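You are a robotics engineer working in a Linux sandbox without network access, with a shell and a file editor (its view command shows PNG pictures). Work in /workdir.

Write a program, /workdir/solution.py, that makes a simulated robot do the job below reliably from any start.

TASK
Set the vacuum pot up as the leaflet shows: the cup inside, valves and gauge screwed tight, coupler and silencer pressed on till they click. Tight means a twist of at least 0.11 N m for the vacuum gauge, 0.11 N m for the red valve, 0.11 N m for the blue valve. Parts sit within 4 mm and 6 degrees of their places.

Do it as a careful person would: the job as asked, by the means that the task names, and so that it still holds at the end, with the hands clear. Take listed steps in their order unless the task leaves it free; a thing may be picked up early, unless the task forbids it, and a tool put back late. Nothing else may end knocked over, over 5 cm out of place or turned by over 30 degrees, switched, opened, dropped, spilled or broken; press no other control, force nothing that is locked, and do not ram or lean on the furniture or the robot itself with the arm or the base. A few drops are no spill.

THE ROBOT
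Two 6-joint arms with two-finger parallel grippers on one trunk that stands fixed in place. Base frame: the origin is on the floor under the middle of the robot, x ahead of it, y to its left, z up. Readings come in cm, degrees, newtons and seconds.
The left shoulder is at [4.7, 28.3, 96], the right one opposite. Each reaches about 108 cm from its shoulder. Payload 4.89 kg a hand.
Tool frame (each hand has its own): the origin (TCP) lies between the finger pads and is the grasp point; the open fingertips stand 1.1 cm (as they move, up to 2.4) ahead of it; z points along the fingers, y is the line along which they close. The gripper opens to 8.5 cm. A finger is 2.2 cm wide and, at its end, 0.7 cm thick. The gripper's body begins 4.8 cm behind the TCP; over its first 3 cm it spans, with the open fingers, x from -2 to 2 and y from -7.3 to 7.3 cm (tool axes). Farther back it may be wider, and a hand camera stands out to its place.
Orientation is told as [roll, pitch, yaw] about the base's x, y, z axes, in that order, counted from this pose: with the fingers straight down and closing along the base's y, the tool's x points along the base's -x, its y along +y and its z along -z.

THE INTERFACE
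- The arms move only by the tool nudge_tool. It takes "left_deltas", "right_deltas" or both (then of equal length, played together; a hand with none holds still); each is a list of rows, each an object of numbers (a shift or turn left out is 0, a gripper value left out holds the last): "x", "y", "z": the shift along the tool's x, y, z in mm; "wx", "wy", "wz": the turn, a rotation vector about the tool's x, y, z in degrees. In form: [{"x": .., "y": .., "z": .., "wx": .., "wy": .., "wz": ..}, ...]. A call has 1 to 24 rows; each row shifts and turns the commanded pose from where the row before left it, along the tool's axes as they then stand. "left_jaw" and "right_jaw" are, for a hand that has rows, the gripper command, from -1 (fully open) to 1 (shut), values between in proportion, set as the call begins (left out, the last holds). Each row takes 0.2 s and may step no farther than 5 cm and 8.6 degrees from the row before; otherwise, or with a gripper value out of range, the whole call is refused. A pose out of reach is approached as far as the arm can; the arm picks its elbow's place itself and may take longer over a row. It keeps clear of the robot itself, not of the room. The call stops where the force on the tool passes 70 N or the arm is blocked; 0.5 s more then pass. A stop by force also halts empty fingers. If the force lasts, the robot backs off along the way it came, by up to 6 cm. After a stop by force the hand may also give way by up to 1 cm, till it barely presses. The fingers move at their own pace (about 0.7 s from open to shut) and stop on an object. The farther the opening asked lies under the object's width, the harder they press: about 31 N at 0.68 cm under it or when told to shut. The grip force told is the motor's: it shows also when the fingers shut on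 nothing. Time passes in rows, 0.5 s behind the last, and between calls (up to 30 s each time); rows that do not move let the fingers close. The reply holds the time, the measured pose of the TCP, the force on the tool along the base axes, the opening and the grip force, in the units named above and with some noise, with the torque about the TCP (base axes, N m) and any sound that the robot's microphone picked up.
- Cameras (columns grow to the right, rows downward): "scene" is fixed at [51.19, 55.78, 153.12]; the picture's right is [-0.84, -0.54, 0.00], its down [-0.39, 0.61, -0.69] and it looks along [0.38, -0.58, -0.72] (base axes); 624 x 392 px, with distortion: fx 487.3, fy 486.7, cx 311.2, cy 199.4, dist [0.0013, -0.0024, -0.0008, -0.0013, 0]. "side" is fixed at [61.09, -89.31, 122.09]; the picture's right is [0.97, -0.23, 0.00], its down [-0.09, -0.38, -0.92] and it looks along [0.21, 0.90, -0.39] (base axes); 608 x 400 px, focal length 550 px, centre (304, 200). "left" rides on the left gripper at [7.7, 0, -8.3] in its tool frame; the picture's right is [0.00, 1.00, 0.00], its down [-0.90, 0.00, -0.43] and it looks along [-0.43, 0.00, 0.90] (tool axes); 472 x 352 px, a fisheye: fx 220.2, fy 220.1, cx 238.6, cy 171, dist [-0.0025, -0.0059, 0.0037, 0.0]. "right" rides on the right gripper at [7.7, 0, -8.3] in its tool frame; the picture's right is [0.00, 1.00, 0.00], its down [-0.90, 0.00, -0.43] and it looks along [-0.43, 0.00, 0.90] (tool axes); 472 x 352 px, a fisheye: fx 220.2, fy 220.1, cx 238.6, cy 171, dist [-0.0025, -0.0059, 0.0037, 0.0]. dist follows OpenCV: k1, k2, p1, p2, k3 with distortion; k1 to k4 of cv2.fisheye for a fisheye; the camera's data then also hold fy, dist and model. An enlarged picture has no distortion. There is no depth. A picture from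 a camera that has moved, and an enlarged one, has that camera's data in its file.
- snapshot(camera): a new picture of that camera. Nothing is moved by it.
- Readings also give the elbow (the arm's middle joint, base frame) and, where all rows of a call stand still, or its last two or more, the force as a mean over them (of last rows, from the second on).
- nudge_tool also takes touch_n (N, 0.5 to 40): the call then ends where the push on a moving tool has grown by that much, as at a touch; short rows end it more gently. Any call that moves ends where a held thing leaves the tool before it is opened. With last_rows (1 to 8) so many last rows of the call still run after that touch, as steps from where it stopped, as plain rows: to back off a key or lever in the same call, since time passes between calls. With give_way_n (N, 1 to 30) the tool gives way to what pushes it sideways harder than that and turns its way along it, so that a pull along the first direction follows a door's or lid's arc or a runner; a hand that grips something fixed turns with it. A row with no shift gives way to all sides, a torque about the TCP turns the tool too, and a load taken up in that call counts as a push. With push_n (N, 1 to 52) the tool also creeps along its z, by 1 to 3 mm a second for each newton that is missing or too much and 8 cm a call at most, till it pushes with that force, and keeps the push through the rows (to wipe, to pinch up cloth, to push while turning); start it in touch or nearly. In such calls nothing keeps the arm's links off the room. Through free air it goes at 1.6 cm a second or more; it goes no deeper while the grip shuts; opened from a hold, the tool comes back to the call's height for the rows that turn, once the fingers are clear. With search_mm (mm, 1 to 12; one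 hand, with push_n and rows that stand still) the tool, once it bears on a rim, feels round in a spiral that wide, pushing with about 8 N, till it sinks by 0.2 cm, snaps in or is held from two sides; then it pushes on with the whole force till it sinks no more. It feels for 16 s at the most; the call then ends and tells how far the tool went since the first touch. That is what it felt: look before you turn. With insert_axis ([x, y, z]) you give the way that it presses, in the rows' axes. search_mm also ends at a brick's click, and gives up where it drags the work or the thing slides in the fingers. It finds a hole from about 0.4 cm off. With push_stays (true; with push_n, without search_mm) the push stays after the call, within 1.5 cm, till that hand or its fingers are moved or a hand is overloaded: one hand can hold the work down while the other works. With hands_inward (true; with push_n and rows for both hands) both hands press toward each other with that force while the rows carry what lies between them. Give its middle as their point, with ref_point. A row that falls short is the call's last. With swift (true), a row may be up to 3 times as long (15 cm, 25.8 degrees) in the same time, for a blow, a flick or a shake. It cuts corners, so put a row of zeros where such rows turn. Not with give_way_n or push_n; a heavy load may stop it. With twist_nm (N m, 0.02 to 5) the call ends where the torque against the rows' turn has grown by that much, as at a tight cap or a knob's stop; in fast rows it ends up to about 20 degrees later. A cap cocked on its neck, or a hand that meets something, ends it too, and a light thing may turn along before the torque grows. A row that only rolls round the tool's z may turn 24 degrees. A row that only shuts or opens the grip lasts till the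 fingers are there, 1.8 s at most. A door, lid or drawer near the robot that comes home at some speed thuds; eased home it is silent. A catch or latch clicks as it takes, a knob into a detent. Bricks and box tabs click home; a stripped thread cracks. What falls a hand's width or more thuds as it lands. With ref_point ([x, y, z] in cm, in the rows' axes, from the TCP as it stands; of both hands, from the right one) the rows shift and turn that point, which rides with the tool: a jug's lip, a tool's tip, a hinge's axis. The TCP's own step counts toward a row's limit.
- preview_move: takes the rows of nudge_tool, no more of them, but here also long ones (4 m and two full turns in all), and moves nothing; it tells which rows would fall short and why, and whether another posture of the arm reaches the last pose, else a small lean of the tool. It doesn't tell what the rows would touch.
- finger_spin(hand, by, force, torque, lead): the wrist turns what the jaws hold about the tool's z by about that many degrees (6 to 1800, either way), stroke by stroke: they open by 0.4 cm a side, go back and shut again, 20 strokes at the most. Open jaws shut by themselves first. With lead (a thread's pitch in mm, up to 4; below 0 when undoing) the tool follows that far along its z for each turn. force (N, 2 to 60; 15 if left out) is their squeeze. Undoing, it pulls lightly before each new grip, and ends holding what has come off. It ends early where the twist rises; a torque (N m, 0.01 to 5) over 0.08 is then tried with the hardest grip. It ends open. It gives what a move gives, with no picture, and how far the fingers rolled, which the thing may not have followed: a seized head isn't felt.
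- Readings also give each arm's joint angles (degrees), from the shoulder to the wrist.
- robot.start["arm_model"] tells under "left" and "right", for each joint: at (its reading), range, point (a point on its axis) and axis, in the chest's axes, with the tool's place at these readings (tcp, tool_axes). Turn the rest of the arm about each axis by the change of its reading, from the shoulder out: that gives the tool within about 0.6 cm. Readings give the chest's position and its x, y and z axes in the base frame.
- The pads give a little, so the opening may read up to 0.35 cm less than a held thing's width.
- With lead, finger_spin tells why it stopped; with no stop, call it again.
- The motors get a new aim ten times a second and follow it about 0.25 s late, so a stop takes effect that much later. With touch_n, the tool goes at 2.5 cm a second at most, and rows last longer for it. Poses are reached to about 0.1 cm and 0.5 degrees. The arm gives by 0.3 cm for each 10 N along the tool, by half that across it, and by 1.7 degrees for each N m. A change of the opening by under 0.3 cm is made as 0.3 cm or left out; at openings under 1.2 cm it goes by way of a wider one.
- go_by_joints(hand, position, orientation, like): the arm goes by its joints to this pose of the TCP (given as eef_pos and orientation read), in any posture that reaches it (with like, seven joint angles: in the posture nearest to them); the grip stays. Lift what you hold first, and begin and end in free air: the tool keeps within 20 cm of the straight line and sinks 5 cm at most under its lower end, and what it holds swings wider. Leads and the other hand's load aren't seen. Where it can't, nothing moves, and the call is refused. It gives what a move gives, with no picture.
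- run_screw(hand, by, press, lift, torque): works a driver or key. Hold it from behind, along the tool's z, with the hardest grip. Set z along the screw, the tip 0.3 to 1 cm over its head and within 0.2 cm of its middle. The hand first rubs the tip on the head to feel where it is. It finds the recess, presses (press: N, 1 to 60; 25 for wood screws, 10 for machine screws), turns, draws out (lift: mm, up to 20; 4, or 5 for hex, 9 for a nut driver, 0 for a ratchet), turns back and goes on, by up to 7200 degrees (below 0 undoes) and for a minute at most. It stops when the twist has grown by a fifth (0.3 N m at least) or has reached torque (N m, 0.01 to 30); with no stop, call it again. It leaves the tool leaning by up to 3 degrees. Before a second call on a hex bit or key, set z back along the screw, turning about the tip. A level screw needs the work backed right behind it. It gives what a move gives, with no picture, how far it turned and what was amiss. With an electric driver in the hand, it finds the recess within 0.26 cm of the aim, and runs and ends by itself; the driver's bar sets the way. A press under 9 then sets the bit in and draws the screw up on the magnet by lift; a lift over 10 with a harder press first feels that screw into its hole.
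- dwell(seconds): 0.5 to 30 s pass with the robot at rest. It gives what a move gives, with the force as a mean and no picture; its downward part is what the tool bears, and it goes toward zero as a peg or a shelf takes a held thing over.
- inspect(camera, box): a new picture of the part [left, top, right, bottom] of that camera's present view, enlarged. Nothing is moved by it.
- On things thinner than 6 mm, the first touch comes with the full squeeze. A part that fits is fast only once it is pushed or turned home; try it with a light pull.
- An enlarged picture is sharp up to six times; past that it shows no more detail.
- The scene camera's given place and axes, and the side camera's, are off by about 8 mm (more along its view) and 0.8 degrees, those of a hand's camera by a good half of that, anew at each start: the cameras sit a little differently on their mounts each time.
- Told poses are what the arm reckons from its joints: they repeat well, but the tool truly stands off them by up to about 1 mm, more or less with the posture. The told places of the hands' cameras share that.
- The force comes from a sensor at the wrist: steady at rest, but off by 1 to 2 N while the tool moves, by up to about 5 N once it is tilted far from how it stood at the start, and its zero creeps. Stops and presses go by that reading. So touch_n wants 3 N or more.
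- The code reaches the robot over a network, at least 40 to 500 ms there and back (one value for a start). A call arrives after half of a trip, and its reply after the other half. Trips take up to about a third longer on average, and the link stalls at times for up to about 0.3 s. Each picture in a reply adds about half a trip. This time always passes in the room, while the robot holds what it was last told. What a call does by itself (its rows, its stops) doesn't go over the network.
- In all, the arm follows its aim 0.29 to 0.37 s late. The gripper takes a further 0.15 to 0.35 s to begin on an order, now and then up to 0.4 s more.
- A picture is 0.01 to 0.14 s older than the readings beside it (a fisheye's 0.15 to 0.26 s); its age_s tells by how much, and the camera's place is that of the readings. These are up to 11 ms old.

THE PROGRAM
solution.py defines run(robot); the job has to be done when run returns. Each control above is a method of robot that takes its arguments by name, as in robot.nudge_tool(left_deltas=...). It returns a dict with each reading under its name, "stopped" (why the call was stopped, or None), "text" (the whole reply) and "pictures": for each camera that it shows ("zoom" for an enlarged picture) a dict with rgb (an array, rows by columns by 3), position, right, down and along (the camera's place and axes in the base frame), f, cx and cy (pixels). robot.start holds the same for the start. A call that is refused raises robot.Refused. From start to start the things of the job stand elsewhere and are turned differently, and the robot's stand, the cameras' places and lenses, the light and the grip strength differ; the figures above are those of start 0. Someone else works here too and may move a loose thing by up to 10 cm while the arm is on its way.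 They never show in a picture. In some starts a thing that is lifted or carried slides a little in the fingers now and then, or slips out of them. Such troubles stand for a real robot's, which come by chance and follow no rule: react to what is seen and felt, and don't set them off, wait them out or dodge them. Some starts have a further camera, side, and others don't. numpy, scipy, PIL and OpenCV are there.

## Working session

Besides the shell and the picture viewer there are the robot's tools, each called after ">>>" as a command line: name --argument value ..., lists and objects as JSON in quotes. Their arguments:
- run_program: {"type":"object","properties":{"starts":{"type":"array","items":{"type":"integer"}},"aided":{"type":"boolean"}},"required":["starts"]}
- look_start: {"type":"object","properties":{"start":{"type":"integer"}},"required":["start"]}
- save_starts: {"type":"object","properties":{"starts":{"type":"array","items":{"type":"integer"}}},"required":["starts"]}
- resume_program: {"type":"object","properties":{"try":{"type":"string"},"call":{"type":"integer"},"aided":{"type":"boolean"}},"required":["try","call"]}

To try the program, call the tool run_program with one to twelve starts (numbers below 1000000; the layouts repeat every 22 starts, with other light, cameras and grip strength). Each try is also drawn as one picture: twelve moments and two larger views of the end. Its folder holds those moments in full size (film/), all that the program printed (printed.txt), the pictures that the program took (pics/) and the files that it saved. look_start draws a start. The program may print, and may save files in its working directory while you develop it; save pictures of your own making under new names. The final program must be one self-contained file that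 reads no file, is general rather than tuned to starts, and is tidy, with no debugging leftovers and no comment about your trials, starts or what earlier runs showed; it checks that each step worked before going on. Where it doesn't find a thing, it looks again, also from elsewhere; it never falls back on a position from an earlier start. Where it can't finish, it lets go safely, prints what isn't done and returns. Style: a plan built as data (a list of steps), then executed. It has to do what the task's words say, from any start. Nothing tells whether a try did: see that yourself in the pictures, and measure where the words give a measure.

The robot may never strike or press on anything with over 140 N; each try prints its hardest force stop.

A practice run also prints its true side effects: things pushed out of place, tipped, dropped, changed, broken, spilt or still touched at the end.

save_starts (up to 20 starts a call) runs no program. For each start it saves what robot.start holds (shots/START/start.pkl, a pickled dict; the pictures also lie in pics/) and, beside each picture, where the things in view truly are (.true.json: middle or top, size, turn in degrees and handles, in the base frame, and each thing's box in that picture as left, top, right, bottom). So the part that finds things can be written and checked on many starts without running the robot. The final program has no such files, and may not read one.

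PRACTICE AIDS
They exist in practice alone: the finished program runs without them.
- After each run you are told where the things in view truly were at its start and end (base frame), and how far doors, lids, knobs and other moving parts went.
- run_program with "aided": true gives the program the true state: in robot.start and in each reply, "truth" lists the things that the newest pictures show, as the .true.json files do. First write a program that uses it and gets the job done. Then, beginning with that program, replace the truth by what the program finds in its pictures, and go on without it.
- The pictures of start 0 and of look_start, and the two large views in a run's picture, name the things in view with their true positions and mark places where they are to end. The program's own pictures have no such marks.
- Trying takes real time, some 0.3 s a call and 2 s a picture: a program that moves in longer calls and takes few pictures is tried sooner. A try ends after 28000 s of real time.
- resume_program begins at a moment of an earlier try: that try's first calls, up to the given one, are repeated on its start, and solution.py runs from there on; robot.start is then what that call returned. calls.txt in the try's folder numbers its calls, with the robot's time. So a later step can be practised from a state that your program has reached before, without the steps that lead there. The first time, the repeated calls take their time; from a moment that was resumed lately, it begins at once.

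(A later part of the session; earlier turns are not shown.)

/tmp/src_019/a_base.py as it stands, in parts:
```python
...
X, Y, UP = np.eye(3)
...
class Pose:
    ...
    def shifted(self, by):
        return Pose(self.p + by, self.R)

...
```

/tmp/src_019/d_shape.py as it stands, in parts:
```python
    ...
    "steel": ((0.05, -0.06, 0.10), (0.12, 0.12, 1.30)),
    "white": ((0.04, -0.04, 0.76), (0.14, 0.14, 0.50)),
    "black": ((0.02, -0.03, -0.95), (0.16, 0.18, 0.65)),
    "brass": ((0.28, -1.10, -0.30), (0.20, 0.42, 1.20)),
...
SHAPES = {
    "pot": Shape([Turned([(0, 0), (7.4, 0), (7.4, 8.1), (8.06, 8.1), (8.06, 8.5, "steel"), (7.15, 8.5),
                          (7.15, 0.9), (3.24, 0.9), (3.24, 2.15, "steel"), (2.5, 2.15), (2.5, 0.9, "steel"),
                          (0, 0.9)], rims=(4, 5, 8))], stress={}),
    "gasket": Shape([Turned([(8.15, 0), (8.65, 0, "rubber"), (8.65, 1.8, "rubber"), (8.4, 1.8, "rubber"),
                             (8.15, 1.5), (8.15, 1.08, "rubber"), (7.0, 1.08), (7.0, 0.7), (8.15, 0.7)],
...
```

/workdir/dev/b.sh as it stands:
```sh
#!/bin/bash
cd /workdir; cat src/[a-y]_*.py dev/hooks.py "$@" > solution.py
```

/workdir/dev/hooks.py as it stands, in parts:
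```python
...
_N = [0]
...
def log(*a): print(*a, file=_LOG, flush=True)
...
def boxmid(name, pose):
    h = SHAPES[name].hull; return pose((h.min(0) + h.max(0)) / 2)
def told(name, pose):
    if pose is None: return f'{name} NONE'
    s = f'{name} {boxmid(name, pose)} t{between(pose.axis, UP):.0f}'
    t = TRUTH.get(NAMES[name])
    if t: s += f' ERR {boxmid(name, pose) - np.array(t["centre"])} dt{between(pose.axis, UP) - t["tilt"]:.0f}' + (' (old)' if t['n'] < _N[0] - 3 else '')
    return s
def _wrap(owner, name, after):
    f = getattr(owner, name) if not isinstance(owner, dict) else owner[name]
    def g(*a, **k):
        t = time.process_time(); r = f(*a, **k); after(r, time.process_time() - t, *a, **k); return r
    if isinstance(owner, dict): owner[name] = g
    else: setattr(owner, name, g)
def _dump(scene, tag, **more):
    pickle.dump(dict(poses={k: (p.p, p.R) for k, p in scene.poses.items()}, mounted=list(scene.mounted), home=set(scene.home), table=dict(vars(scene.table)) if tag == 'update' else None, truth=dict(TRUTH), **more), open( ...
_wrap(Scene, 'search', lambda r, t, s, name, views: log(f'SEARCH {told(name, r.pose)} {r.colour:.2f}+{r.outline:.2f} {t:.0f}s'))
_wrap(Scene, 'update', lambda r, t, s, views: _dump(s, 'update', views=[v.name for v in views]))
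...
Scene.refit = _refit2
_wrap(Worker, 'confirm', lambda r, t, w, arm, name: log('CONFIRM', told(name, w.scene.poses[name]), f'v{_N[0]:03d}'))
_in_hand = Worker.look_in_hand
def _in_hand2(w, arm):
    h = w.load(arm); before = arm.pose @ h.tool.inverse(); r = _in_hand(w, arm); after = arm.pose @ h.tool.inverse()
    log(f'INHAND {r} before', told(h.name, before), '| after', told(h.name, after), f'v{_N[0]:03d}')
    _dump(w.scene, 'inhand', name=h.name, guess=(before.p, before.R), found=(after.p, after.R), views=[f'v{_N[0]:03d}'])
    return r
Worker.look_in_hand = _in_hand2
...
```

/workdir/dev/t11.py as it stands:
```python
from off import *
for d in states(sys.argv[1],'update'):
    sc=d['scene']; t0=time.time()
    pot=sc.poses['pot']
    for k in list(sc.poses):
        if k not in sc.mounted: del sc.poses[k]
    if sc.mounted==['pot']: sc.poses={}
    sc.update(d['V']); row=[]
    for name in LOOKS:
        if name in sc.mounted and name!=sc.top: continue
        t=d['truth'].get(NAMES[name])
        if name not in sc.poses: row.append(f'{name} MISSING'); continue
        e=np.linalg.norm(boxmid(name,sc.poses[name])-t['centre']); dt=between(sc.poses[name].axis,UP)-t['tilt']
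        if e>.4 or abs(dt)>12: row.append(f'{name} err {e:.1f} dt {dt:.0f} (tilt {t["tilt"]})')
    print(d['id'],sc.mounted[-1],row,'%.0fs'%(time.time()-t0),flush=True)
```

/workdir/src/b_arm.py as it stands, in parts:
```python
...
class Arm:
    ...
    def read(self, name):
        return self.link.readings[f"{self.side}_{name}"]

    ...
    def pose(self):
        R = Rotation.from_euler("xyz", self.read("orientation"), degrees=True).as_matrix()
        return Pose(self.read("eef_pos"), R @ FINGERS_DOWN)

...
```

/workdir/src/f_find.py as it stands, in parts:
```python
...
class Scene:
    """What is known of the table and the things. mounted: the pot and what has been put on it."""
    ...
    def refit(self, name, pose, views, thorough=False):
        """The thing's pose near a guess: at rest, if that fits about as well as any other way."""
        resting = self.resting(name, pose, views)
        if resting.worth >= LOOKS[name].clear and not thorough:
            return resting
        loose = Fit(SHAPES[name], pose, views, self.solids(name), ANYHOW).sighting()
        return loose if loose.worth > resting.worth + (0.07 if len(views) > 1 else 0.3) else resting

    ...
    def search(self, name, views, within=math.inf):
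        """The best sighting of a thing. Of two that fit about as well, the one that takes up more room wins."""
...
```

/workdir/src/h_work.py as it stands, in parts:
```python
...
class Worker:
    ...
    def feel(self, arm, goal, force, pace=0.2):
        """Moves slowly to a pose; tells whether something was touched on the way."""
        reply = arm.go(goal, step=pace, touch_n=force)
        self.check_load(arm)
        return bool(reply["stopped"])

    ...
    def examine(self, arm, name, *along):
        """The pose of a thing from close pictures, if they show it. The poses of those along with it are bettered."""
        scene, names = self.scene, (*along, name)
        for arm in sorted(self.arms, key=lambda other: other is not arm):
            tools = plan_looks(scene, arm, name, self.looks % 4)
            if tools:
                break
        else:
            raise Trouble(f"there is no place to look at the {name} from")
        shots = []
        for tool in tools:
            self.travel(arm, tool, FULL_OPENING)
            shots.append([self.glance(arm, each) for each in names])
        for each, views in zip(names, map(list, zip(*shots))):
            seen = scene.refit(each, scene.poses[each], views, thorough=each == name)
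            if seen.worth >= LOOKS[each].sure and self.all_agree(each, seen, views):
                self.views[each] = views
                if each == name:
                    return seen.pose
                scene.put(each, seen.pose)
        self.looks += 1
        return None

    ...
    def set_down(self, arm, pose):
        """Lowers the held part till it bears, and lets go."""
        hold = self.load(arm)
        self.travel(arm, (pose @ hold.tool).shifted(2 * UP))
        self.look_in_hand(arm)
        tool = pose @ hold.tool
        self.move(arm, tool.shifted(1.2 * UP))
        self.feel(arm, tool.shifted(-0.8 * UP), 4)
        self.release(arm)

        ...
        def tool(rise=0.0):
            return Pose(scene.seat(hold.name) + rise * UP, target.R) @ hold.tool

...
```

```bash
cd /workdir && python3 - <<'EOF'
def sub(f, a, b, n=1):
    s = open('src/'+f).read(); assert s.count(a) >= 1, (f, a); assert n != 1 or s.count(a) == 1, (f, a, s.count(a)); open('src/'+f, 'w').write(s.replace(a, b))
sub('d_shape.py', '"white": ((0.04, -0.04, 0.76), (0.14, 0.14, 0.50))', '"white": ((0.04, -0.04, 0.60), (0.14, 0.14, 0.60))')
sub('d_shape.py', '"black": ((0.02, -0.03, -0.95), (0.16, 0.18, 0.65))', '"black": ((0.02, -0.03, -1.05), (0.16, 0.19, 0.72))')
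sub('h_work.py', '''            seen = scene.refit(each, scene.poses[each], views, thorough=each == name)
''', '''            if each == name and each in scene.loose and SHAPES[each].radius < 5:
                seen = scene.search(each, views, within=2.5)
            else:
                seen = scene.refit(each, scene.poses[each], views, thorough=each == name)
''')
sub('h_work.py', "self.feel(arm, tool.shifted(-0.8 * UP), 4)", "self.feel(arm, tool.shifted(-3 * UP), 4)")
s=open('dev/hooks.py').read()
i=s.index("_wrap(Scene, 'search'"); j=s.index("_wrap(Worker, 'confirm'")
s=s[:i]+'''_IN = [0]
def _examined(self, name, pose, r, views):
    log(f'EXAMINE {told(name, r.pose)} {r.colour:.2f}+{r.outline:.2f} moved {np.linalg.norm(boxmid(name, r.pose) - boxmid(name, pose)) if r.pose else 0:.2f}', *[v.name for v in views])
    _dump(self, 'examine' + name[:3], name=name, guess=(pose.p, pose.R), found=((r.pose or pose).p, (r.pose or pose).R), views=[v.name for v in views])
_search = Scene.search
def _search2(self, name, views, **k):
    t = time.process_time(); _IN[0] = 1
    try: r = _search(self, name, views, **k)
    finally: _IN[0] = 0
    if k: _examined(self, name, self.poses[name], r, views)
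    else: log(f'SEARCH {told(name, r.pose)} {r.colour:.2f}+{r.outline:.2f} {time.process_time() - t:.0f}s')
    return r
Scene.search = _search2
_wrap(Scene, 'update', lambda r, t, s, views: _dump(s, 'update', views=[v.name for v in views]))
_wrap(Worker, 'all_agree', lambda r, t, w, name, seen, views: r or log('DISAGREE', name))
_refit = Scene.refit
def _refit2(self, name, pose, views, **k):
    r = _refit(self, name, pose, views, **k)
    if not _IN[0]: _examined(self, name, pose, r, views)
    return r
Scene.refit = _refit2
'''+s[j:]
s=s.replace("""r = _in_hand(w, arm); after =""","""_dump(w.scene, 'inhand', name=h.name, guess=(before.p, before.R), views=[f'v{_N[0] + 1:03d}']); r = _in_hand(w, arm); after =""")
s=s.replace("""    _dump(w.scene, 'inhand', name=h.name, guess=(before.p, before.R), found=(after.p, after.R), views=[f'v{_N[0]:03d}'])
""","")
open('dev/hooks.py','w').write(s)
EOF
dev/b.sh; cd dev; export OMP_NUM_THREADS=1; (timeout 250 python3 t11.py '019_start[1]' > /tmp/o1 2>&1 & timeout 250 python3 t11.py '019_start[5]' > /tmp/o2 2>&1; wait); cat /tmp/o1 /tmp/o2 | cut -c1-200
```

```text
019_start1:42 pot [] 44s
019_start1:203 lid [] 40s
019_start1:261 red valve [] 23s
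019_start1:280 red valve [] 33s
019_start1:319 red valve [] 39s
019_start1:491 silencer [] 14s
019_start1:510 silencer [] 9s
019_start1:536 silencer [] 10s
019_start1:555 silencer [] 15s
019_start1:581 silencer [] 9s
019_start5:42 pot [] 39s
019_start5:74 pot [] 40s
019_start5:228 lid ['red valve err 1.3 dt 0 (tilt 0)'] 29s
019_start5:346 blue valve ['gauge MISSING', 'red valve err 1.1 dt 0 (tilt 0)'] 32s
019_start5:387 red valve ['gauge MISSING'] 37s
019_start5:406 red valve ['gauge MISSING'] 29s
019_start5:433 red valve ['gauge MISSING'] 30s
```

```bash
cd /workdir; ls; wc -l src/* dev/b.sh; cat dev/b.sh; ls runs | tail -20
```

```text
dev
pics
runs
shots
solution.py
src
start0
   99 src/a_base.py
  167 src/b_arm.py
  207 src/c_view.py
  245 src/d_shape.py
  128 src/e_fit.py
  329 src/f_find.py
  302 src/g_plan.py
  315 src/h_work.py
  227 src/i_steps.py
    2 dev/b.sh
 2021 total
#!/bin/bash
cd /workdir; cat src/[a-y]_*.py dev/hooks.py "$@" > solution.py
006_start9
007_start0
008_start0
009_start0
010_start0
011_start0
012_start0
013_start0
014_start0
015_start0
016_start0
017_start0
018_start0
019_start0
019_start1
019_start4
019_start5
020_start0
020_start1
020_start2
```

```bash
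cd /workdir; cat src/a_base.py src/b_arm.py
```

```text
import math
import re
from collections import Counter
from dataclasses import dataclass, field, replace
from functools import lru_cache
from itertools import chain, combinations, islice, product

import cv2
import numpy as np
from scipy.spatial import cKDTree
from scipy.spatial.transform import Rotation

SIDES = ("left", "right")
X, Y, UP = np.eye(3)


class Trouble(Exception):
    """A step did not come out as it should."""


# ---------------------------------------------------------------- geometry

def unit(v):
    v = np.asarray(v, float)
    return v / (np.linalg.norm(v, axis=-1, keepdims=True) + 1e-12)


def flat(v):
    return np.asarray(v, float) * [1, 1, 0]


def span(a, b):
    """Level distance between two points."""
    return math.hypot(a[0] - b[0], a[1] - b[1])


def heading(degrees):
    return np.array([math.cos(math.radians(degrees)), math.sin(math.radians(degrees)), 0.0])


def bearing(v):
    return math.degrees(math.atan2(v[1], v[0]))


def between(a, b):
    """Angle between two directions, in degrees."""
    return math.degrees(math.acos(np.clip(unit(a) @ unit(b), -1, 1)))


def wrap(degrees):
    return (degrees + 180) % 360 - 180


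def turn(rotvec):
    """Matrix (or stack of matrices) of a rotation vector in degrees."""
    return Rotation.from_rotvec(rotvec, degrees=True).as_matrix()


def turn_of(matrix):
    return Rotation.from_matrix(matrix).as_rotvec(degrees=True)


def axes(z, x):
    """Axes with the given z, and with x as near to the given one as can be."""
    z = unit(z)
    y = unit(np.cross(z, x))
    return np.column_stack([np.cross(y, z), y, z])


@dataclass
class Pose:
    p: np.ndarray
    R: np.ndarray = field(default_factory=lambda: np.eye(3))

    def __post_init__(self):
        self.p = np.array(self.p, float)

    def __matmul__(self, other):
        return Pose(self.p + self.R @ other.p, self.R @ other.R)

    def __call__(self, points):
        return self.p + np.asarray(points, float) @ self.R.T

    def local(self, points):
        return (np.asarray(points, float) - self.p) @ self.R

    def inverse(self):
        return Pose(-self.R.T @ self.p, self.R.T)

    def shifted(self, by):
        return Pose(self.p + by, self.R)

    def at_height(self, z):
        return Pose([self.p[0], self.p[1], z], self.R)

    @property
    def axis(self):
        return self.R[:, 2]


# ---------------------------------------------------------------- arms

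FULL_OPENING = 8.5
PAD_HALF, PAD_LENGTH = 1.1, 3.74
ROLL_LIMIT = 168.0
CAMERA = Pose([7.7, 0, -8.3], axes([-0.431, 0, 0.902], Y))
FINGERS_DOWN = np.diag([-1.0, 1.0, -1.0])
BALL = unit([corner for corner in product((-1, 0, 1), (-1, 0, 1), (-1, 0)) if any(corner)])


def tip_depth(opening):
    """How far the fingertips stand ahead of the TCP; they swing on 5.75 cm links."""
    return math.sqrt(5.75 ** 2 - (opening / 2 - 0.57) ** 2) - 3.3


class Link:
    """The robot's controls, with the newest readings."""

    def __init__(self, robot):
        self.robot = robot
        self.readings = robot.start
        self.clicked = False

    def call(self, control, **arguments):
        reply = getattr(self.robot, control)(**arguments)
        if "left_eef_pos" in reply:
            self.readings = reply
        self.clicked |= bool(re.search(r"heard:.*(snap|click)", reply["text"]))
        return reply

    def take_click(self):
        """Whether a click was heard since this was last asked."""
        clicked, self.clicked = self.clicked, False
        return clicked


class Arm:
    """One arm: its kinematics, its readings and its plain moves."""

    def __init__(self, link, side):
        self.link, self.side = link, side
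        model = link.robot.start["arm_model"][side]
        base, shoulder, _, elbow, wrist1, wrist2, wrist3 = np.array(model["point"], float)
        across = unit(model["axis"][1])
        self.base = base + link.readings["chest position"]
        self.upper = np.linalg.norm(np.cross(elbow - shoulder, across))
        self.fore = np.linalg.norm(np.cross(wrist1 - elbow, across))
        self.offset = (wrist2 - base) @ across
        self.knuckle = abs((wrist3 - wrist2) @ unit(model["axis"][5]))
        self.hand = abs((model["tcp"] - wrist2) @ unit(model["axis"][6]))
        self.aim = self.pose
        self.parking = Pose([48, 1.25 * self.base[1], 105], FINGERS_DOWN)
        self.mount, self.cast = np.zeros(6), np.zeros(3)

    def read(self, name):
        return self.link.readings[f"{self.side}_{name}"]

    @property
    def pose(self):
        R = Rotation.from_euler("xyz", self.read("orientation"), degrees=True).as_matrix()
        return Pose(self.read("eef_pos"), R @ FINGERS_DOWN)

    @property
    def opening(self):
        return self.read("width")

    @property
    def force(self):
        return np.array(self.read("wrist_force"), float)

    def outward(self, point):
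        return unit(flat(point - self.base))

    def leaning(self, p, tilt):
        """The tool at a point, with its fingers tilted outwards from straight down."""
        out = self.outward(p)
        return Pose(p, turn(np.cross(out, UP) * tilt) @ axes(-UP, -out))

    def wrist(self, p, z):
        """For a TCP and finger direction: the wrist's centre, the shoulder's axis, the knuckle's."""
        centre = p - self.hand * z
        lean = math.degrees(math.asin(np.clip(self.offset / span(centre, self.base), -1, 1)))
        across = heading(bearing(centre - self.base) - lean + 90)
        return centre, across, unit(np.cross(z, across))

    def roll(self, pose):
        knuckle = self.wrist(pose.p, pose.axis)[2]
        return math.degrees(math.atan2(knuckle @ pose.R[:, 1], -knuckle @ pose.R[:, 0]))

    def with_roll(self, p, z, roll):
        return Pose(p, axes(z, -self.wrist(p, z)[2]) @ turn(UP * roll))

    def slack(self, pose):
        """How much reach is left at a pose (cm); negative where the arm can't take it."""
        centre, across, knuckle = self.wrist(pose.p, pose.axis)
        if abs(self.roll(pose)) > ROLL_LIMIT or not -0.76 < np.sign(self.offset) * across @ pose.axis < 0.9:
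            return -99.0
        stretch = np.linalg.norm(np.cross(centre - self.knuckle * knuckle - self.base, across))
        return self.upper + self.fore - stretch

    def bulk(self, pose):
        """Points round the wrist's housings."""
        centre, across, knuckle = self.wrist(pose.p, pose.axis)
        hubs = centre - self.knuckle * knuckle + np.outer([-8, 0, 8], across)
        return (np.vstack([hubs, centre])[:, None] + 7 * BALL).reshape(-1, 3)

    def leg(self, a, b, step, swing):
        """Poses from a to b: straight for the TCP, and the way round that the wrist allows."""
        roll_a, roll_b = self.roll(a), self.roll(b)
        tip, whole = unit(np.cross(a.axis, b.axis)) * between(a.axis, b.axis), turn_of(a.R.T @ b.R)

        def directly(t):
            return Pose(a.p + t * (b.p - a.p), a.R @ turn(whole * t))

        def by_roll(t):
            return self.with_roll(a.p + t * (b.p - a.p), turn(tip * t) @ a.axis, roll_a + t * (roll_b - roll_a))

        rolls = [self.roll(directly(t)) for t in np.linspace(0, 1, 5)]
        at = directly if np.linalg.norm(whole) < 100 and np.abs(np.diff(rolls)).max() < 60 else by_roll
        count = max(math.ceil(np.linalg.norm(b.p - a.p) / step), 1 if at is directly else 4)
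        for _ in range(5):
            poses = [at(t) for t in np.linspace(0, 1, count + 1)]
            widest = max(np.linalg.norm(turn_of(p.R.T @ q.R)) for p, q in zip(poses, poses[1:]))
            if widest <= swing:
                break
            count = min(math.ceil(count * widest / swing), count + 40)
        return poses[1:]

    def route(self, stops, start=None, step=4.5, swing=7.8):
        poses = [start or self.aim]
        for stop in stops:
            poses += self.leg(poses[-1], stop, step, swing)
        return poses[1:]

    def rows(self, poses):
        rows = []
        for a, b in zip([self.aim] + poses, poses):
            numbers = np.r_[10 * a.local(b.p), turn_of(a.R.T @ b.R)].round(4)
            rows.append(dict(zip(("x", "y", "z", "wx", "wy", "wz"), map(float, numbers))))
        return rows

    def play(self, poses, opening=None, **options):
        """Follows the poses, a row for each, until the end or a stop. Gives the last reply."""
        if opening is not None:
            options[f"{self.side}_jaw"] = float(np.clip(1 - 2 * opening / FULL_OPENING, -1, 1))
        for first in range(0, len(poses), 24):
            batch = poses[first:first + 24]
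            reply = self.link.call("nudge_tool", **{f"{self.side}_deltas": self.rows(batch)}, **options)
            self.aim = batch[-1]
            if reply["stopped"] or "out of reach" in reply["text"] or "push_n" in options:
                self.aim = self.pose
                break
        return reply

    def go(self, *stops, step=4.5, swing=7.8, rest=0, **options):
        poses = self.route(stops, step=step, swing=swing)
        reply = self.play(poses + poses[-1:] * rest, **options)
        if rest:
            self.aim = self.pose
        return reply

    def grip(self, opening):
        if self.play([self.aim], opening=opening)["stopped"]:
            self.play([self.aim], opening=opening)
        return self.opening
```

```bash
cd /workdir; cat src/g_plan.py src/h_work.py
```

```text
# ---------------------------------------------------------------- planning holds and ways

@dataclass(frozen=True)
class Grip:
    """How a part is pinched. band: the stretch of its axis that the pads may bear on. levels: where on
    that axis the fingertips aim. leans: angles between fingers and axis. offsets: how far beside the
    axis the pinch is. bulge: corners that stick out of the round. squeeze: the opening asked."""
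    width: float
    band: tuple
    levels: tuple
    leans: tuple = (0, 20, 35, 45, 55, 65, 75, 85)
    bites: tuple = (0.0, 0.15, 0.3, 0.45, 0.6, 0.8)
    offsets: tuple = (0.0,)
    bulge: tuple = ()
    squeeze: float = 0.0
    pace: float = 3.0


VALVE_GRIP = Grip(2.2, (0.3, 4.2), (1.4, 2.0, 2.6), bulge=((1.66, 0.45, 0), (1.66, -0.45, 0)))
GRIPS = {
    "cup": Grip(5.72, (3.5, 6.0), (4.3, 4.9, 5.3), (0, 10, 17, 24), (0.3,), squeeze=5.33, pace=2.0),
    "gasket": Grip(1.7, (0.1, 1.8), (0.4, 0.6, 0.8), (0, 12, 22, 32), (0.2,), offsets=(-7.83, 7.83)),
    "lid": Grip(2.4, (1.4, 3.4), (1.9, 2.2, 2.5), (0, 12, 24, 35), (0.3,)),
    "gauge": Grip(5.0, (3.6, 5.4), (3.6, 4.1, 4.6), bites=(0.3, 0.8)),
    "red valve": VALVE_GRIP,
    "blue valve": VALVE_GRIP,
    "silencer": Grip(1.75, (0.0, 1.35), (0.2, 0.5, 0.8, 1.0, 1.2)),
    "coupler": Grip(2.02, (0.1, 2.3), (0.4, 0.8, 1.2, 1.5)),
}
BACK_OFF = 4.0
STUD_SLACK = 1.1


@dataclass
class Hold:
    """tool: the hand's pose in the part's frame. chord: how much of the part's axis the pads cover."""
    name: str
    tool: Pose
    width: float
    chord: float
    opening: float = 0.0


@dataclass
class Transfer:
    arm: Arm
    hold: Hold
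    target: Pose
    cost: float


@lru_cache
def hand_points(opening):
    """Points on the hand in the tool frame, and how much room each of them needs."""
    groups = []
    for piece, (spacing, need) in zip(fingers(opening).pieces, np.repeat([(0.35, 0), (0.7, 0.05), (1.2, 0.2)], 2, 0)):
        points = [face[0] for face in piece.skin(lambda _: 0.25 / spacing ** 2)]
        groups.append((FINGER_FRAME(np.vstack(points + [edge[0] for edge in piece.edges(spacing=spacing)])), need))
    for piece in HAND_BODY.pieces:
        groups.append((np.vstack([face[0] for face in piece.skin(lambda _: 0.25)] + [piece.hull]), 0.5))
    return joined([(points, np.full(len(points), need)) for points, need in groups])


def room(scene, arm, tool, opening, without=(), load=None):
    """How much room is to spare round the hand, and round what it holds (cm)."""
    points, needs = hand_points(round(opening, 1))
    points = np.vstack([tool(points), arm.bulk(tool)])
    if load:
        points = np.vstack([points, (tool @ load.tool.inverse())(SHAPES[load.name].hull)])
    needs = np.r_[needs, np.full(len(points) - len(needs), 0.3)]
    beside = np.minimum(gap(points, scene.solids(*without)), scene.table.clutter_gap(points))
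    above = points[:, 2] - scene.table.height
    return min((beside - needs).min(), 4 * ((above - needs).min() - 0.12))


def holds(name, pose, leans):
    """The ways to pinch a part from above."""
    grip = GRIPS[name]
    around = pose.R.T @ axes(pose.axis, UP if abs(pose.axis[2]) < 0.9 else X)
    band = np.arange(*grip.band, 0.05)[:, None] * UP
    for lean, azimuth, flip in product(leans, range(0, 360, 15), (1, -1)):
        radial = around @ heading(azimuth)
        z, y = -UP * math.cos(math.radians(lean)) - radial * math.sin(math.radians(lean)), flip * np.cross(UP, radial)
        if between(pose.R @ z, -UP) > 56 or abs(pose.R[2] @ y) > 0.45 or (lean == 0 and flip < 0):
            continue
        sides = [grip.width / 2, -grip.width / 2] + [y @ corner for corner in grip.bulge]
        width, R = max(sides) - min(sides), np.column_stack([np.cross(y, z), y, z])
        for level, bite, offset in product(grip.levels, grip.bites, grip.offsets):
            tool = Pose(level * UP + (offset + (max(sides) + min(sides)) / 2) * y - (tip_depth(width) - bite) * z, R)
            along = tool.local(band)
            covered_ = (np.abs(along[:, 0]) < PAD_HALF - 0.1) & (along[:, 2] < tip_depth(width) - 0.15)
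            if covered_.sum() * 0.05 > 0.6:
                yield Hold(name, tool, width, covered_.sum() * 0.05)


def strain(arm, tool, rise):
    """The cost of taking a pose and rising from it; endless where the arm can't."""
    slack = min(arm.slack(tool), arm.slack(tool.shifted(rise * UP)))
    if slack < 0.8:
        return math.inf
    return 0.15 * max(0, 4 - slack) + between(tool.axis, -UP) / 200 + abs(arm.roll(tool)) / 500


def approach_room(scene, arm, tool, opening, without=()):
    spare = GAP_CAP
    for back in (0, 1.2, 2.5, BACK_OFF):
        spare = min(spare, room(scene, arm, tool.shifted(-back * tool.axis), opening, without))
        if spare < 0:
            break
    return spare


def pick_cost(scene, arm, hold):
    """Chooses the hold's opening, and tells what the lack of room costs."""
    tool, costs = scene.poses[hold.name] @ hold.tool, []
    if room(scene, arm, tool, hold.width, [hold.name]) < 0:
        return math.inf
    for side in (0.6, 0.35):
        spare = approach_room(scene, arm, tool, hold.width + 2 * side)
        costs.append((3 * max(0, 0.5 - spare) if spare > 0.05 else math.inf, hold.width + 2 * side))
        if spare >= 0.35:
            break
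    cost, hold.opening = min(costs)
    return cost


def best_target(scene, arm, hold, targets):
    """Of (pose, cost) pairs for the held part: the one that is best to put it down at, and its whole cost."""
    options = [(cost + strain(arm, target @ hold.tool, SEATS[hold.name].hover), target) for target, cost in targets]
    best = (math.inf, None)
    for cost, target in sorted(options, key=lambda option: option[0])[:30]:
        if cost >= best[0]:
            break
        tool = target @ hold.tool
        spare = min(approach_room(scene, arm, tool, hold.opening, [hold.name]),
                    *(room(scene, arm, tool.shifted(up * UP), hold.width, [hold.name]) for up in (0, 2.5)))
        if spare > 0.05:
            best = min(best, (cost + 2 * max(0, 0.7 - spare), target), key=lambda option: option[0])
    return best


def plan_transfer(scene, arms, name, targets, leans=None):
    """The best arm, hold and target for taking a part to one of targets(arm); None if there is none."""
    pose = scene.poses[name]
    options = [(0.6 * max(0, 1.8 - hold.chord) + strain(arm, pose @ hold.tool, 2.5), arm, replace(hold))
               for hold in holds(name, pose, leans or GRIPS[name].leans) for arm in arms]
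    places, found = {arm: targets(arm) for arm in arms}, []
    for cost, arm, hold in sorted(options, key=lambda option: option[0]):
        best = min([transfer.cost for transfer in found], default=math.inf)
        if cost >= best or len(found) >= 30:
            break
        cost += pick_cost(scene, arm, hold)
        if cost < best:
            placing, target = best_target(scene, arm, hold, places[arm])
            if target:
                found.append(Transfer(arm, hold, target, cost + placing))
    return min(found, key=lambda transfer: transfer.cost, default=None)


def seat_targets(scene, arm, name):
    """The part on its seat, turned every way; a lid is best with no stud far from the arm."""
    seat, now = scene.seat(name), scene.poses[name]
    for spin in range(-180, 180, 15):
        target = Pose(seat, axes(UP, turn(UP * spin) @ now.R[:, 0] if now.axis[2] > 0.7 else heading(spin)))
        cost = abs(spin) / 300 if now.axis[2] > 0.7 else 0.0
        if name == "lid":
            cost += 0.25 * (max(span(target(stud), arm.base) for stud in STUDS.values()) - span(seat, arm.base) - 2)
        if name != "cup" or abs(spin) <= 75:
            yield target, cost


def spare_targets(scene, arm, name, shun):
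    """The part at rest on free spots of the table, away from the points shun, with its top toward the arm."""
    shape, now, table = SHAPES[name], scene.poses[name], scene.table
    rest = min(LOOKS[name].rests, key=lambda rest: abs(rest[0] - min(between(now.axis, UP), 100)))
    spots = table.points[::4, ::4].reshape(-1, 3)
    taken = np.vstack([shun] + [pose(solid.spots) for solid, pose in scene.solids(name)]
                      + [pose(solid.hull) for solid, pose in scene.solids(name)])
    free = np.minimum(cKDTree(taken[:, :2]).query(spots[:, :2])[0], table.at(table.to_clutter, spots) - 4)
    free = np.minimum(free, table.at(table.to_edge, spots) - 1) - shape.radius
    reach = np.linalg.norm(flat(spots - arm.base), axis=1)
    costs = (0.3 * np.maximum(0, 5 - free) + 0.1 * np.maximum(0, reach - 80)
             + 0.01 * np.linalg.norm(flat(spots - now.p), axis=1))
    for k in [k for k in np.argsort(costs) if free[k] > 1][:6]:
        for spin in range(-180, 180, 30):
            axis = attitude(rest, bearing(arm.base - spots[k]) + spin)[:, 2]
            R = turn(UP * (bearing(axis) - bearing(now.axis) if rest[0] else spin)) @ now.R
            R = turn(unit(np.cross(R[:, 2], axis)) * between(R[:, 2], axis)) @ R
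            yield Pose(rested(shape, R, shape.middle, spots[k]), R), costs[k] + abs(spin) / 200


def within_reach(arm, pose):
    for _ in range(30):
        if not -50 < arm.slack(pose) < 1.0:
            break
        pose = pose.shifted(-0.7 * arm.outward(pose.p))
    return pose


def plan_way(scene, arm, goal, load=None):
    """The stops of the lowest way to a pose that keeps clear of everything."""
    def spare(pose):
        return room(scene, arm, pose, arm.opening, [load.name] if load else (), load)

    start, ways = arm.aim, []
    wanted = min(1.5, 0.8 * spare(start), 0.8 * spare(goal))
    for rise in (None, *range(0, 25, 3)):
        level = max(start.p[2], goal.p[2]) + (rise or 0)
        corners = [] if rise is None else [within_reach(arm, end.at_height(level)) for end in (start, goal)]
        poses = arm.route(corners + [goal], step=1.5, swing=6)
        if min(map(arm.slack, poses)) < min(0.3, arm.slack(start)):
            continue
        spares = [spare(pose) - min(1.5, wanted + 0.25 * min(span(pose.p, start.p), span(pose.p, goal.p)))
                  for pose in poses]
        ways.append((min(spares), corners + [goal]))
        if min(spares) >= 0:
            break
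    lack, stops = max(ways, key=lambda way: way[0], default=(-math.inf, None))
    if lack < -0.8:
        raise Trouble("there is no clear way for the arm")
    return stops


def plan_looks(scene, arm, name, variant=0):
    """Two tool poses from which the hand's camera sees a thing well, and from different sides; or none."""
    shape, pose = SHAPES[name], scene.poses[name]
    middle, options = pose(shape.middle), []
    distance = 21 if shape.radius < 5 else 28
    spots = pose(shape.spots + 0.05 * shape.normals)[::6]
    for swing, dip in product(range(-100 + 12 * (variant % 2), 101, 25), (76, 63, 50, 37)):
        ahead = heading(bearing(middle - arm.base) + swing)
        along = ahead * math.cos(math.radians(dip)) - UP * math.sin(math.radians(dip))
        tool = Pose(middle - distance * along, axes(along, np.cross(UP, ahead))) @ CAMERA.inverse()
        if arm.slack(tool) > 1 and room(scene, arm, tool, FULL_OPENING) > 1.5:
            seen = in_sight(spots, middle - distance * along, scene.solids(name)).mean()
            options.append((seen - abs(swing) / 700 - abs(dip - 58 + 12 * (variant // 2)) / 200, along, tool))
    pairs = [(a[0] + b[0] - abs(between(a[1], b[1]) - 45) / 60, a[2], b[2]) for a, b in combinations(options, 2)]
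    tools = max(pairs, key=lambda pair: pair[0], default=())[1:]
    return sorted(tools, key=lambda tool: np.linalg.norm(tool.p - arm.aim.p))


def stud_slack(scene, arm, shift=0):
    """The least reach left for upright work above the studs, with the pot shifted."""
    return min(arm.slack(arm.leaning(scene.poses["lid"](stud) + shift + 14 * UP, 0)) for stud in STUDS.values())


@dataclass
class Slide:
    """track: the points that the pot's middle passes. blocked: the loose parts that lie in the way."""
    arm: Arm
    track: np.ndarray
    blocked: list
    cost: float
    hold: Hold = None

    @property
    def shift(self):
        return self.track[-1] - self.track[0]


def with_knob_hold(scene, slide, knob_holds):
    """The slide with its best hold. The pads go ahead of and behind the knob, so that the pot can't tip."""
    options = []
    for hold in knob_holds:
        tool = scene.poses["lid"] @ hold.tool
        askew = min(between(tool.R[:, 1], sign * slide.shift) for sign in (1, -1))
        if askew < 40:
            cost = max(strain(slide.arm, tool.shifted(part * slide.shift), 2.5) for part in (0, 1))
            options.append((cost + max(0, 1.9 - hold.chord) + max(0, askew - 15) / 25, replace(hold)))
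    options = [(cost + pick_cost(scene, slide.arm, hold), hold)
               for cost, hold in sorted(options, key=lambda option: option[0])[:8] if cost < math.inf]
    cost, hold = min(options, key=lambda option: option[0], default=(math.inf, None))
    return replace(slide, cost=slide.cost + cost, hold=hold)


def plan_slide(scene, arms):
    """The best way to slide the pot to where an arm can work straight down on all studs."""
    table, start = scene.table, scene.poses["pot"].p
    outlines = {name: cKDTree(scene.poses[name](np.vstack([SHAPES[name].hull, SHAPES[name].spots]))[:, :2])
                for name in scene.loose + ["board"] if name in scene.poses}
    slides = []
    for shift, arm in product(([x, y, 0] for x in range(-24, 3, 1) for y in range(-36, 37, 2)), arms):
        end, slack = start + shift, stud_slack(scene, arm, shift)
        if slack < STUD_SLACK + 0.6 or table.at(table.to_edge, end) < 9:
            continue
        track = np.linspace(start, end, 25)
        gaps = {name: outline.query(track[:, :2])[0] - 7.4 for name, outline in outlines.items()}
        gaps["clutter"] = table.at(table.to_clutter, track) - 9
        blocked = [name for name, along in gaps.items() if along.min() < min(0.9, along[0] - 0.05)]
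        if set(blocked) <= set(scene.loose):
            crowding = sum(max(0, 5 - gaps[name][-1]) + max(0, 16 - span(end, scene.poses[name](7 * UP)))
                           for name in scene.loose if name not in blocked)
            cost = 0.04 * np.linalg.norm(shift) + 0.3 * max(0, 3 - slack) + 0.12 * crowding + 2.5 * len(blocked)
            slides.append(Slide(arm, track, blocked, cost))
    knob_holds = list(holds("lid", scene.poses["lid"], (0, 12, 24, 35, 45)))
    options = (with_knob_hold(scene, slide, knob_holds) for slide in sorted(slides, key=lambda slide: slide.cost)[:150])
    options = list(islice((slide for slide in options if slide.cost < math.inf), 20))
    if not options:
        raise Trouble("there is no free place for the pot within reach")
    return min(options, key=lambda slide: slide.cost)


# ---------------------------------------------------------------- the robot at work

USUAL_TABLE_HEIGHT = 75.0
SURVEY_HEIGHT = 104.0
SURVEY_ROWS = {"left": (7, 22, 37), "right": (-7, -21, -35)}
SURVEY_SHIFTS = ((77, 0), (82, 7), (69, -7))


class Blocked(Trouble):
    """No hold was found for a part."""


class Worker:
    """Looks, moves and hands parts about, and keeps the scene up to date."""

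    def __init__(self, robot):
        self.link = Link(robot)
        self.arms = [Arm(self.link, side) for side in SIDES]
        self.scene = Scene(Table(USUAL_TABLE_HEIGHT, [], []))
        self.views, self.surveys, self.looks = {}, 0, 0
        self.held = self.source = None

    # ---- moving

    def load(self, arm):
        return self.held.hold if self.held and self.held.arm is arm else None

    def check_load(self, arm):
        hold = self.load(arm)
        if hold and arm.opening < hold.width - 0.9:
            self.scene.poses[hold.name] = self.scene.dropped(hold.name, arm.pose @ hold.tool.inverse())
            self.held = None
            raise Trouble(f"the {hold.name} slipped out of the fingers")

    def move(self, arm, *stops, **options):
        """A move that is to end where it was sent."""
        for _ in range(3):
            reply = arm.go(*stops, rest=2, **options)
            self.check_load(arm)
            stops, miss = stops[-1:], np.linalg.norm(arm.pose.p - stops[-1].p)
            if reply["stopped"] or not 0.3 < miss < 3:
                break
        if miss > 0.6:
            raise Trouble(f"the {arm.side} arm fell short: {reply['stopped'] or 'out of reach'}")

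    def travel(self, arm, goal, opening=None):
        for other in self.arms:
            if other is not arm and span(other.pose.p, other.parking.p) > 3:
                self.move(other, *plan_way(self.scene, other, other.parking, self.load(other)))
        if opening is not None and opening < arm.opening - 0.2:
            arm.grip(opening)
        hold = self.load(arm)
        self.move(arm, *plan_way(self.scene, arm, goal, hold), step=GRIPS[hold.name].pace if hold else 4.5)
        if opening is not None and opening > arm.opening + 0.2:
            arm.grip(opening)

    def feel(self, arm, goal, force, pace=0.2):
        """Moves slowly to a pose; tells whether something was touched on the way."""
        reply = arm.go(goal, step=pace, touch_n=force)
        self.check_load(arm)
        return bool(reply["stopped"])

    def back_off(self, arm):
        self.move(arm, within_reach(arm, arm.aim.shifted(-BACK_OFF * arm.aim.axis)), step=1.5)

    def park(self):
        for arm in self.arms:
            self.move(arm, *plan_way(self.scene, arm, arm.parking, self.load(arm)))

    # ---- looking

    def get_ready(self, arm):
        """Learns how the hand's camera sits and how it renders colours."""
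        best = (0.0, arm.mount)
        for x, y in ((66, 0.5), (74, 0.2), (58, 0.7)):
            self.travel(arm, Pose([x, y * arm.base[1], SURVEY_HEIGHT], FINGERS_DOWN), FULL_OPENING)
            arm.cast = arm.cast + colour_cast(enlarge(arm, [82, y * arm.base[1], self.scene.table.height], 16))
            best = max(best, (calibrate(arm), arm.mount), key=lambda pair: pair[0])
            if best[0] > 0.7:
                break
        arm.mount = best[1]

    def overview(self):
        """Pictures of the whole table from above; each time from somewhat different places."""
        x, sideways = SURVEY_SHIFTS[self.surveys % len(SURVEY_SHIFTS)]
        self.surveys += 1
        views = []
        for arm in sorted(self.arms, key=lambda arm: -span(arm.pose.p, arm.parking.p)):
            for y in SURVEY_ROWS[arm.side]:
                spot = within_reach(arm, Pose([x, y + sideways, SURVEY_HEIGHT], FINGERS_DOWN))
                self.travel(arm, spot, FULL_OPENING)
                views += [enlarge(arm, [ahead, spot.p[1], self.scene.table.height], 16) for ahead in (69, 90)]
        return views

    def survey(self):
        self.scene.update(self.overview())

    def touch_table(self, views):
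        """The height of the table top, felt with the fingertips at a bare spot."""
        table = Table(USUAL_TABLE_HEIGHT, views, [])
        reach = np.min([np.linalg.norm(flat(table.points - arm.base), axis=2) for arm in self.arms], 0)
        merit = np.minimum(table.bare, 8) - 0.02 * reach - 9 * (reach > 82)
        spot = table.points.reshape(-1, 3)[merit.argmax()]
        arm = min(self.arms, key=lambda arm: span(arm.base, spot))
        self.travel(arm, Pose(spot + 16 * UP, FINGERS_DOWN), 0.0)
        if not self.feel(arm, arm.aim.shifted(-26 * UP), 3, pace=0.4):
            raise Trouble("the table was not found")
        self.move(arm, arm.aim.shifted(0.6 * UP))
        self.feel(arm, arm.aim.shifted(-1.2 * UP), 3, pace=0.08)
        height = arm.pose.p[2] - tip_depth(arm.opening)
        self.move(arm, arm.aim.shifted(16 * UP))
        return height

    def glance(self, arm, name, pose=None):
        shape = SHAPES[name]
        return enlarge(arm, (pose or self.scene.poses[name])(shape.middle), min(shape.radius + 1.6, 11))

    def examine(self, arm, name, *along):
        """The pose of a thing from close pictures, if they show it. The poses of those along with it are bettered."""
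        scene, names = self.scene, (*along, name)
        for arm in sorted(self.arms, key=lambda other: other is not arm):
            tools = plan_looks(scene, arm, name, self.looks % 4)
            if tools:
                break
        else:
            raise Trouble(f"there is no place to look at the {name} from")
        shots = []
        for tool in tools:
            self.travel(arm, tool, FULL_OPENING)
            shots.append([self.glance(arm, each) for each in names])
        for each, views in zip(names, map(list, zip(*shots))):
            if each == name and each in scene.loose and SHAPES[each].radius < 5:
                seen = scene.search(each, views, within=2.5)
            else:
                seen = scene.refit(each, scene.poses[each], views, thorough=each == name)
            if seen.worth >= LOOKS[each].sure and self.all_agree(each, seen, views):
                self.views[each] = views
                if each == name:
                    return seen.pose
                scene.put(each, seen.pose)
        self.looks += 1
        return None

    def all_agree(self, name, seen, views):
        """Whether no single view speaks against a sighting."""
        fits = [Fit(SHAPES[name], seen.pose, [view], self.scene.solids(name), STEADY) for view in views]
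        return not any(fit.denied(0.55 * seen.worth) for fit in fits)

    def find(self, *names):
        for _ in range(3):
            if all(name in self.scene.poses for name in names):
                return
            self.survey()
        missing = [name for name in names if name not in self.scene.poses]
        if missing:
            raise Trouble(f"the {missing[0]} is not to be seen")

    def locate(self, arm, name):
        """Finds a thing's exact pose, and that of small parts which lie close to it."""
        scene = self.scene
        near = [other for other in scene.loose if name in scene.loose and other != name and SHAPES[other].radius < 5
                and span(scene.poses[other].p, scene.poses[name].p) < 8 and SHAPES[name].radius < 5]
        pose = self.examine(arm, name, *near)
        if not pose:
            raise Trouble(f"the {name} is not where it was")
        scene.put(name, pose)

    def confirm(self, arm, name):
        """A last look at a thing from where the hand now is, which also betters its pose."""
        scene, hold = self.scene, self.load(arm)
        others = scene.solids(name, hold and hold.name)
        held = [(SHAPES[hold.name], arm.pose @ hold.tool.inverse())] if hold else []
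        shape, pose, view = SHAPES[name], scene.poses[name], self.glance(arm, name)
        if Fit(shape, pose, [view], others, STEADY, held=held).denied(0.75 * LOOKS[name].sure):
            raise Trouble(f"the {name} has moved")
        scene.put(name, Fit(shape, pose, self.views[name] + [view], others, STEADY, held=held).sighting(FINE).pose)

    def look_in_hand(self, arm):
        """Tells whether the held part has slid in the fingers, and if so corrects the hold."""
        hold = self.load(arm)
        shape, guess = SHAPES[hold.name], arm.pose @ hold.tool.inverse()
        view, others = self.glance(arm, hold.name, guess), self.scene.solids(hold.name)
        fits = (Fit(shape, guess, [view], others, IN_HAND * [wide, 1, wide, 1, wide ** 2, 1], arm.pose.R, hues=0)
                for wide in (1, 2))
        seen = next((seen for seen in map(Fit.sighting, fits) if seen.outline > 0.55), None)
        if not seen:
            raise Trouble(f"the {hold.name} does not sit in the fingers as it should")
        middle = guess(shape.middle)
        shift = seen.pose(shape.middle) - middle
        slid = (np.linalg.norm(np.cross(shift, unit(middle - view.camera.p))) > 0.2 or np.linalg.norm(shift) > 0.5
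                or between(seen.pose.axis, guess.axis) > 5)
        if slid:
            hold.tool = seen.pose.inverse() @ arm.pose
        return slid

    # ---- handling

    def pick(self, transfer):
        scene, arm, hold = self.scene, transfer.arm, transfer.hold
        before = scene.poses[hold.name]
        tool = before @ hold.tool
        self.travel(arm, tool.shifted(-BACK_OFF * tool.axis), hold.opening)
        self.confirm(arm, hold.name)
        now = scene.poses[hold.name]
        tip = turn(unit(np.cross(before.axis, now.axis)) * between(before.axis, now.axis))
        tool = Pose(now.p, tip @ before.R) @ hold.tool
        self.move(arm, tool.shifted(-2.5 * tool.axis))
        if self.feel(arm, tool, 5, pace=0.35):
            self.move(arm, arm.aim.shifted(-0.1 * tool.axis))
        if np.linalg.norm(arm.pose.p - tool.p) > 0.45:
            raise Trouble(f"the fingers met something on their way to the {hold.name}")
        arm.grip(GRIPS[hold.name].squeeze)
        arm.play([arm.aim] * 2)
        if not hold.width - 0.55 < arm.opening < hold.width + 0.35 or arm.read("gripper_force") < 1:
            arm.grip(hold.opening)
            raise Trouble(f"the fingers did not get hold of the {hold.name}")
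        sunk = (arm.pose.p - tool.p) @ tool.axis
        hold.tool = Pose(hold.tool.p + sunk * hold.tool.axis, hold.tool.R)
        self.held, self.source = transfer, arm.pose @ hold.tool.inverse()
        self.move(arm, arm.aim.shifted(2.5 * UP), step=1.0)

    def release(self, arm):
        hold = self.load(arm)
        self.scene.poses[hold.name], self.held = arm.pose @ hold.tool.inverse(), None
        arm.grip(hold.opening)
        self.back_off(arm)

    def set_down(self, arm, pose):
        """Lowers the held part till it bears, and lets go."""
        hold = self.load(arm)
        self.travel(arm, (pose @ hold.tool).shifted(2 * UP))
        self.look_in_hand(arm)
        tool = pose @ hold.tool
        self.move(arm, tool.shifted(1.2 * UP))
        self.feel(arm, tool.shifted(-3 * UP), 4)
        self.release(arm)

    def set_aside(self, name, shun=np.zeros((0, 3))):
        """Moves a loose part to a free spot where it is easy to take."""
        def plan(arms):
            upright = self.scene.poses[name].axis[2] > 0.7
            leans = (0, 15, 30) if upright else (60, 75, 90, 105, 115, 126, 135, 150)
            transfer = plan_transfer(self.scene, arms, name,
                                     lambda arm: list(spare_targets(self.scene, arm, name, shun)), leans)
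            if not transfer:
                raise Blocked(f"the {name} can't be taken where it lies")
            return transfer

        arm = plan(self.arms).arm
        self.locate(arm, name)
        transfer = plan([arm])
        self.pick(transfer)
        self.set_down(arm, transfer.target)

    def make_room(self, name):
        """Sets a part aside that can't be taken straight to its seat, or else its nearest neighbour."""
        poses = self.scene.poses
        for other in sorted(self.scene.loose, key=lambda other: span(poses[other].p, poses[name].p)):
            if span(poses[other].p, poses[name].p) < 9 + SHAPES[other].radius:
                try:
                    return self.set_aside(other, poses[name](SHAPES[name].hull))
                except Blocked:
                    continue
        raise Trouble(f"the {name} can't be taken where it lies")

    def insert(self, arm, target):
        """Lowers the held part onto its seat; tells whether it went down all the way."""
        scene, hold = self.scene, self.load(arm)
        seat = SEATS[hold.name]

        def tool(rise=0.0):
            return Pose(scene.seat(hold.name) + rise * UP, target.R) @ hold.tool

        def height():
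            return arm.pose.p[2] - tool().p[2]

        self.travel(arm, tool(seat.hover))
        self.confirm(arm, seat.on)
        if self.look_in_hand(arm):
            spins = [(Pose(scene.seat(hold.name), turn(UP * spin) @ target.R), abs(spin) / 100)
                     for spin in range(-180, 180, 15)]
            target = best_target(scene, arm, hold, spins)[1]
            if not target:
                raise Trouble(f"the {hold.name} has slid too far in the fingers")
            self.travel(arm, tool(seat.hover))
        self.move(arm, tool(seat.lead + 0.6), step=0.5, touch_n=6)
        touched, short = self.feel(arm, tool(-0.9), seat.touch), 0.5 * min(seat.lead, 0.8)
        if touched and height() > short:
            arm.play([arm.aim] * 3, push_n=8, search_mm=5, insert_axis=[float(n) for n in -arm.aim.R[2]])
            self.check_load(arm)
        if touched and -0.55 < height() < short:
            return True
        self.move(arm, arm.pose.at_height(tool(seat.hover).p[2]), step=1.0)
        return False

    def recover(self):
        """After a trouble: puts back what is held, frees the hands and looks at the table anew."""
        self.let_go()
        self.survey()

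    def let_go(self):
        for arm in self.arms:
            arm.aim = arm.pose
            try:
                if self.load(arm):
                    self.set_down(arm, self.source)
                elif room(self.scene, arm, arm.pose, arm.opening) < 1.0:
                    self.back_off(arm)
            except Trouble as trouble:
                print(f"While letting go: {trouble}.")
                if self.load(arm):
                    self.feel(arm, arm.aim.at_height(self.scene.table.height), 4, pace=0.4)
                    self.release(arm)
```

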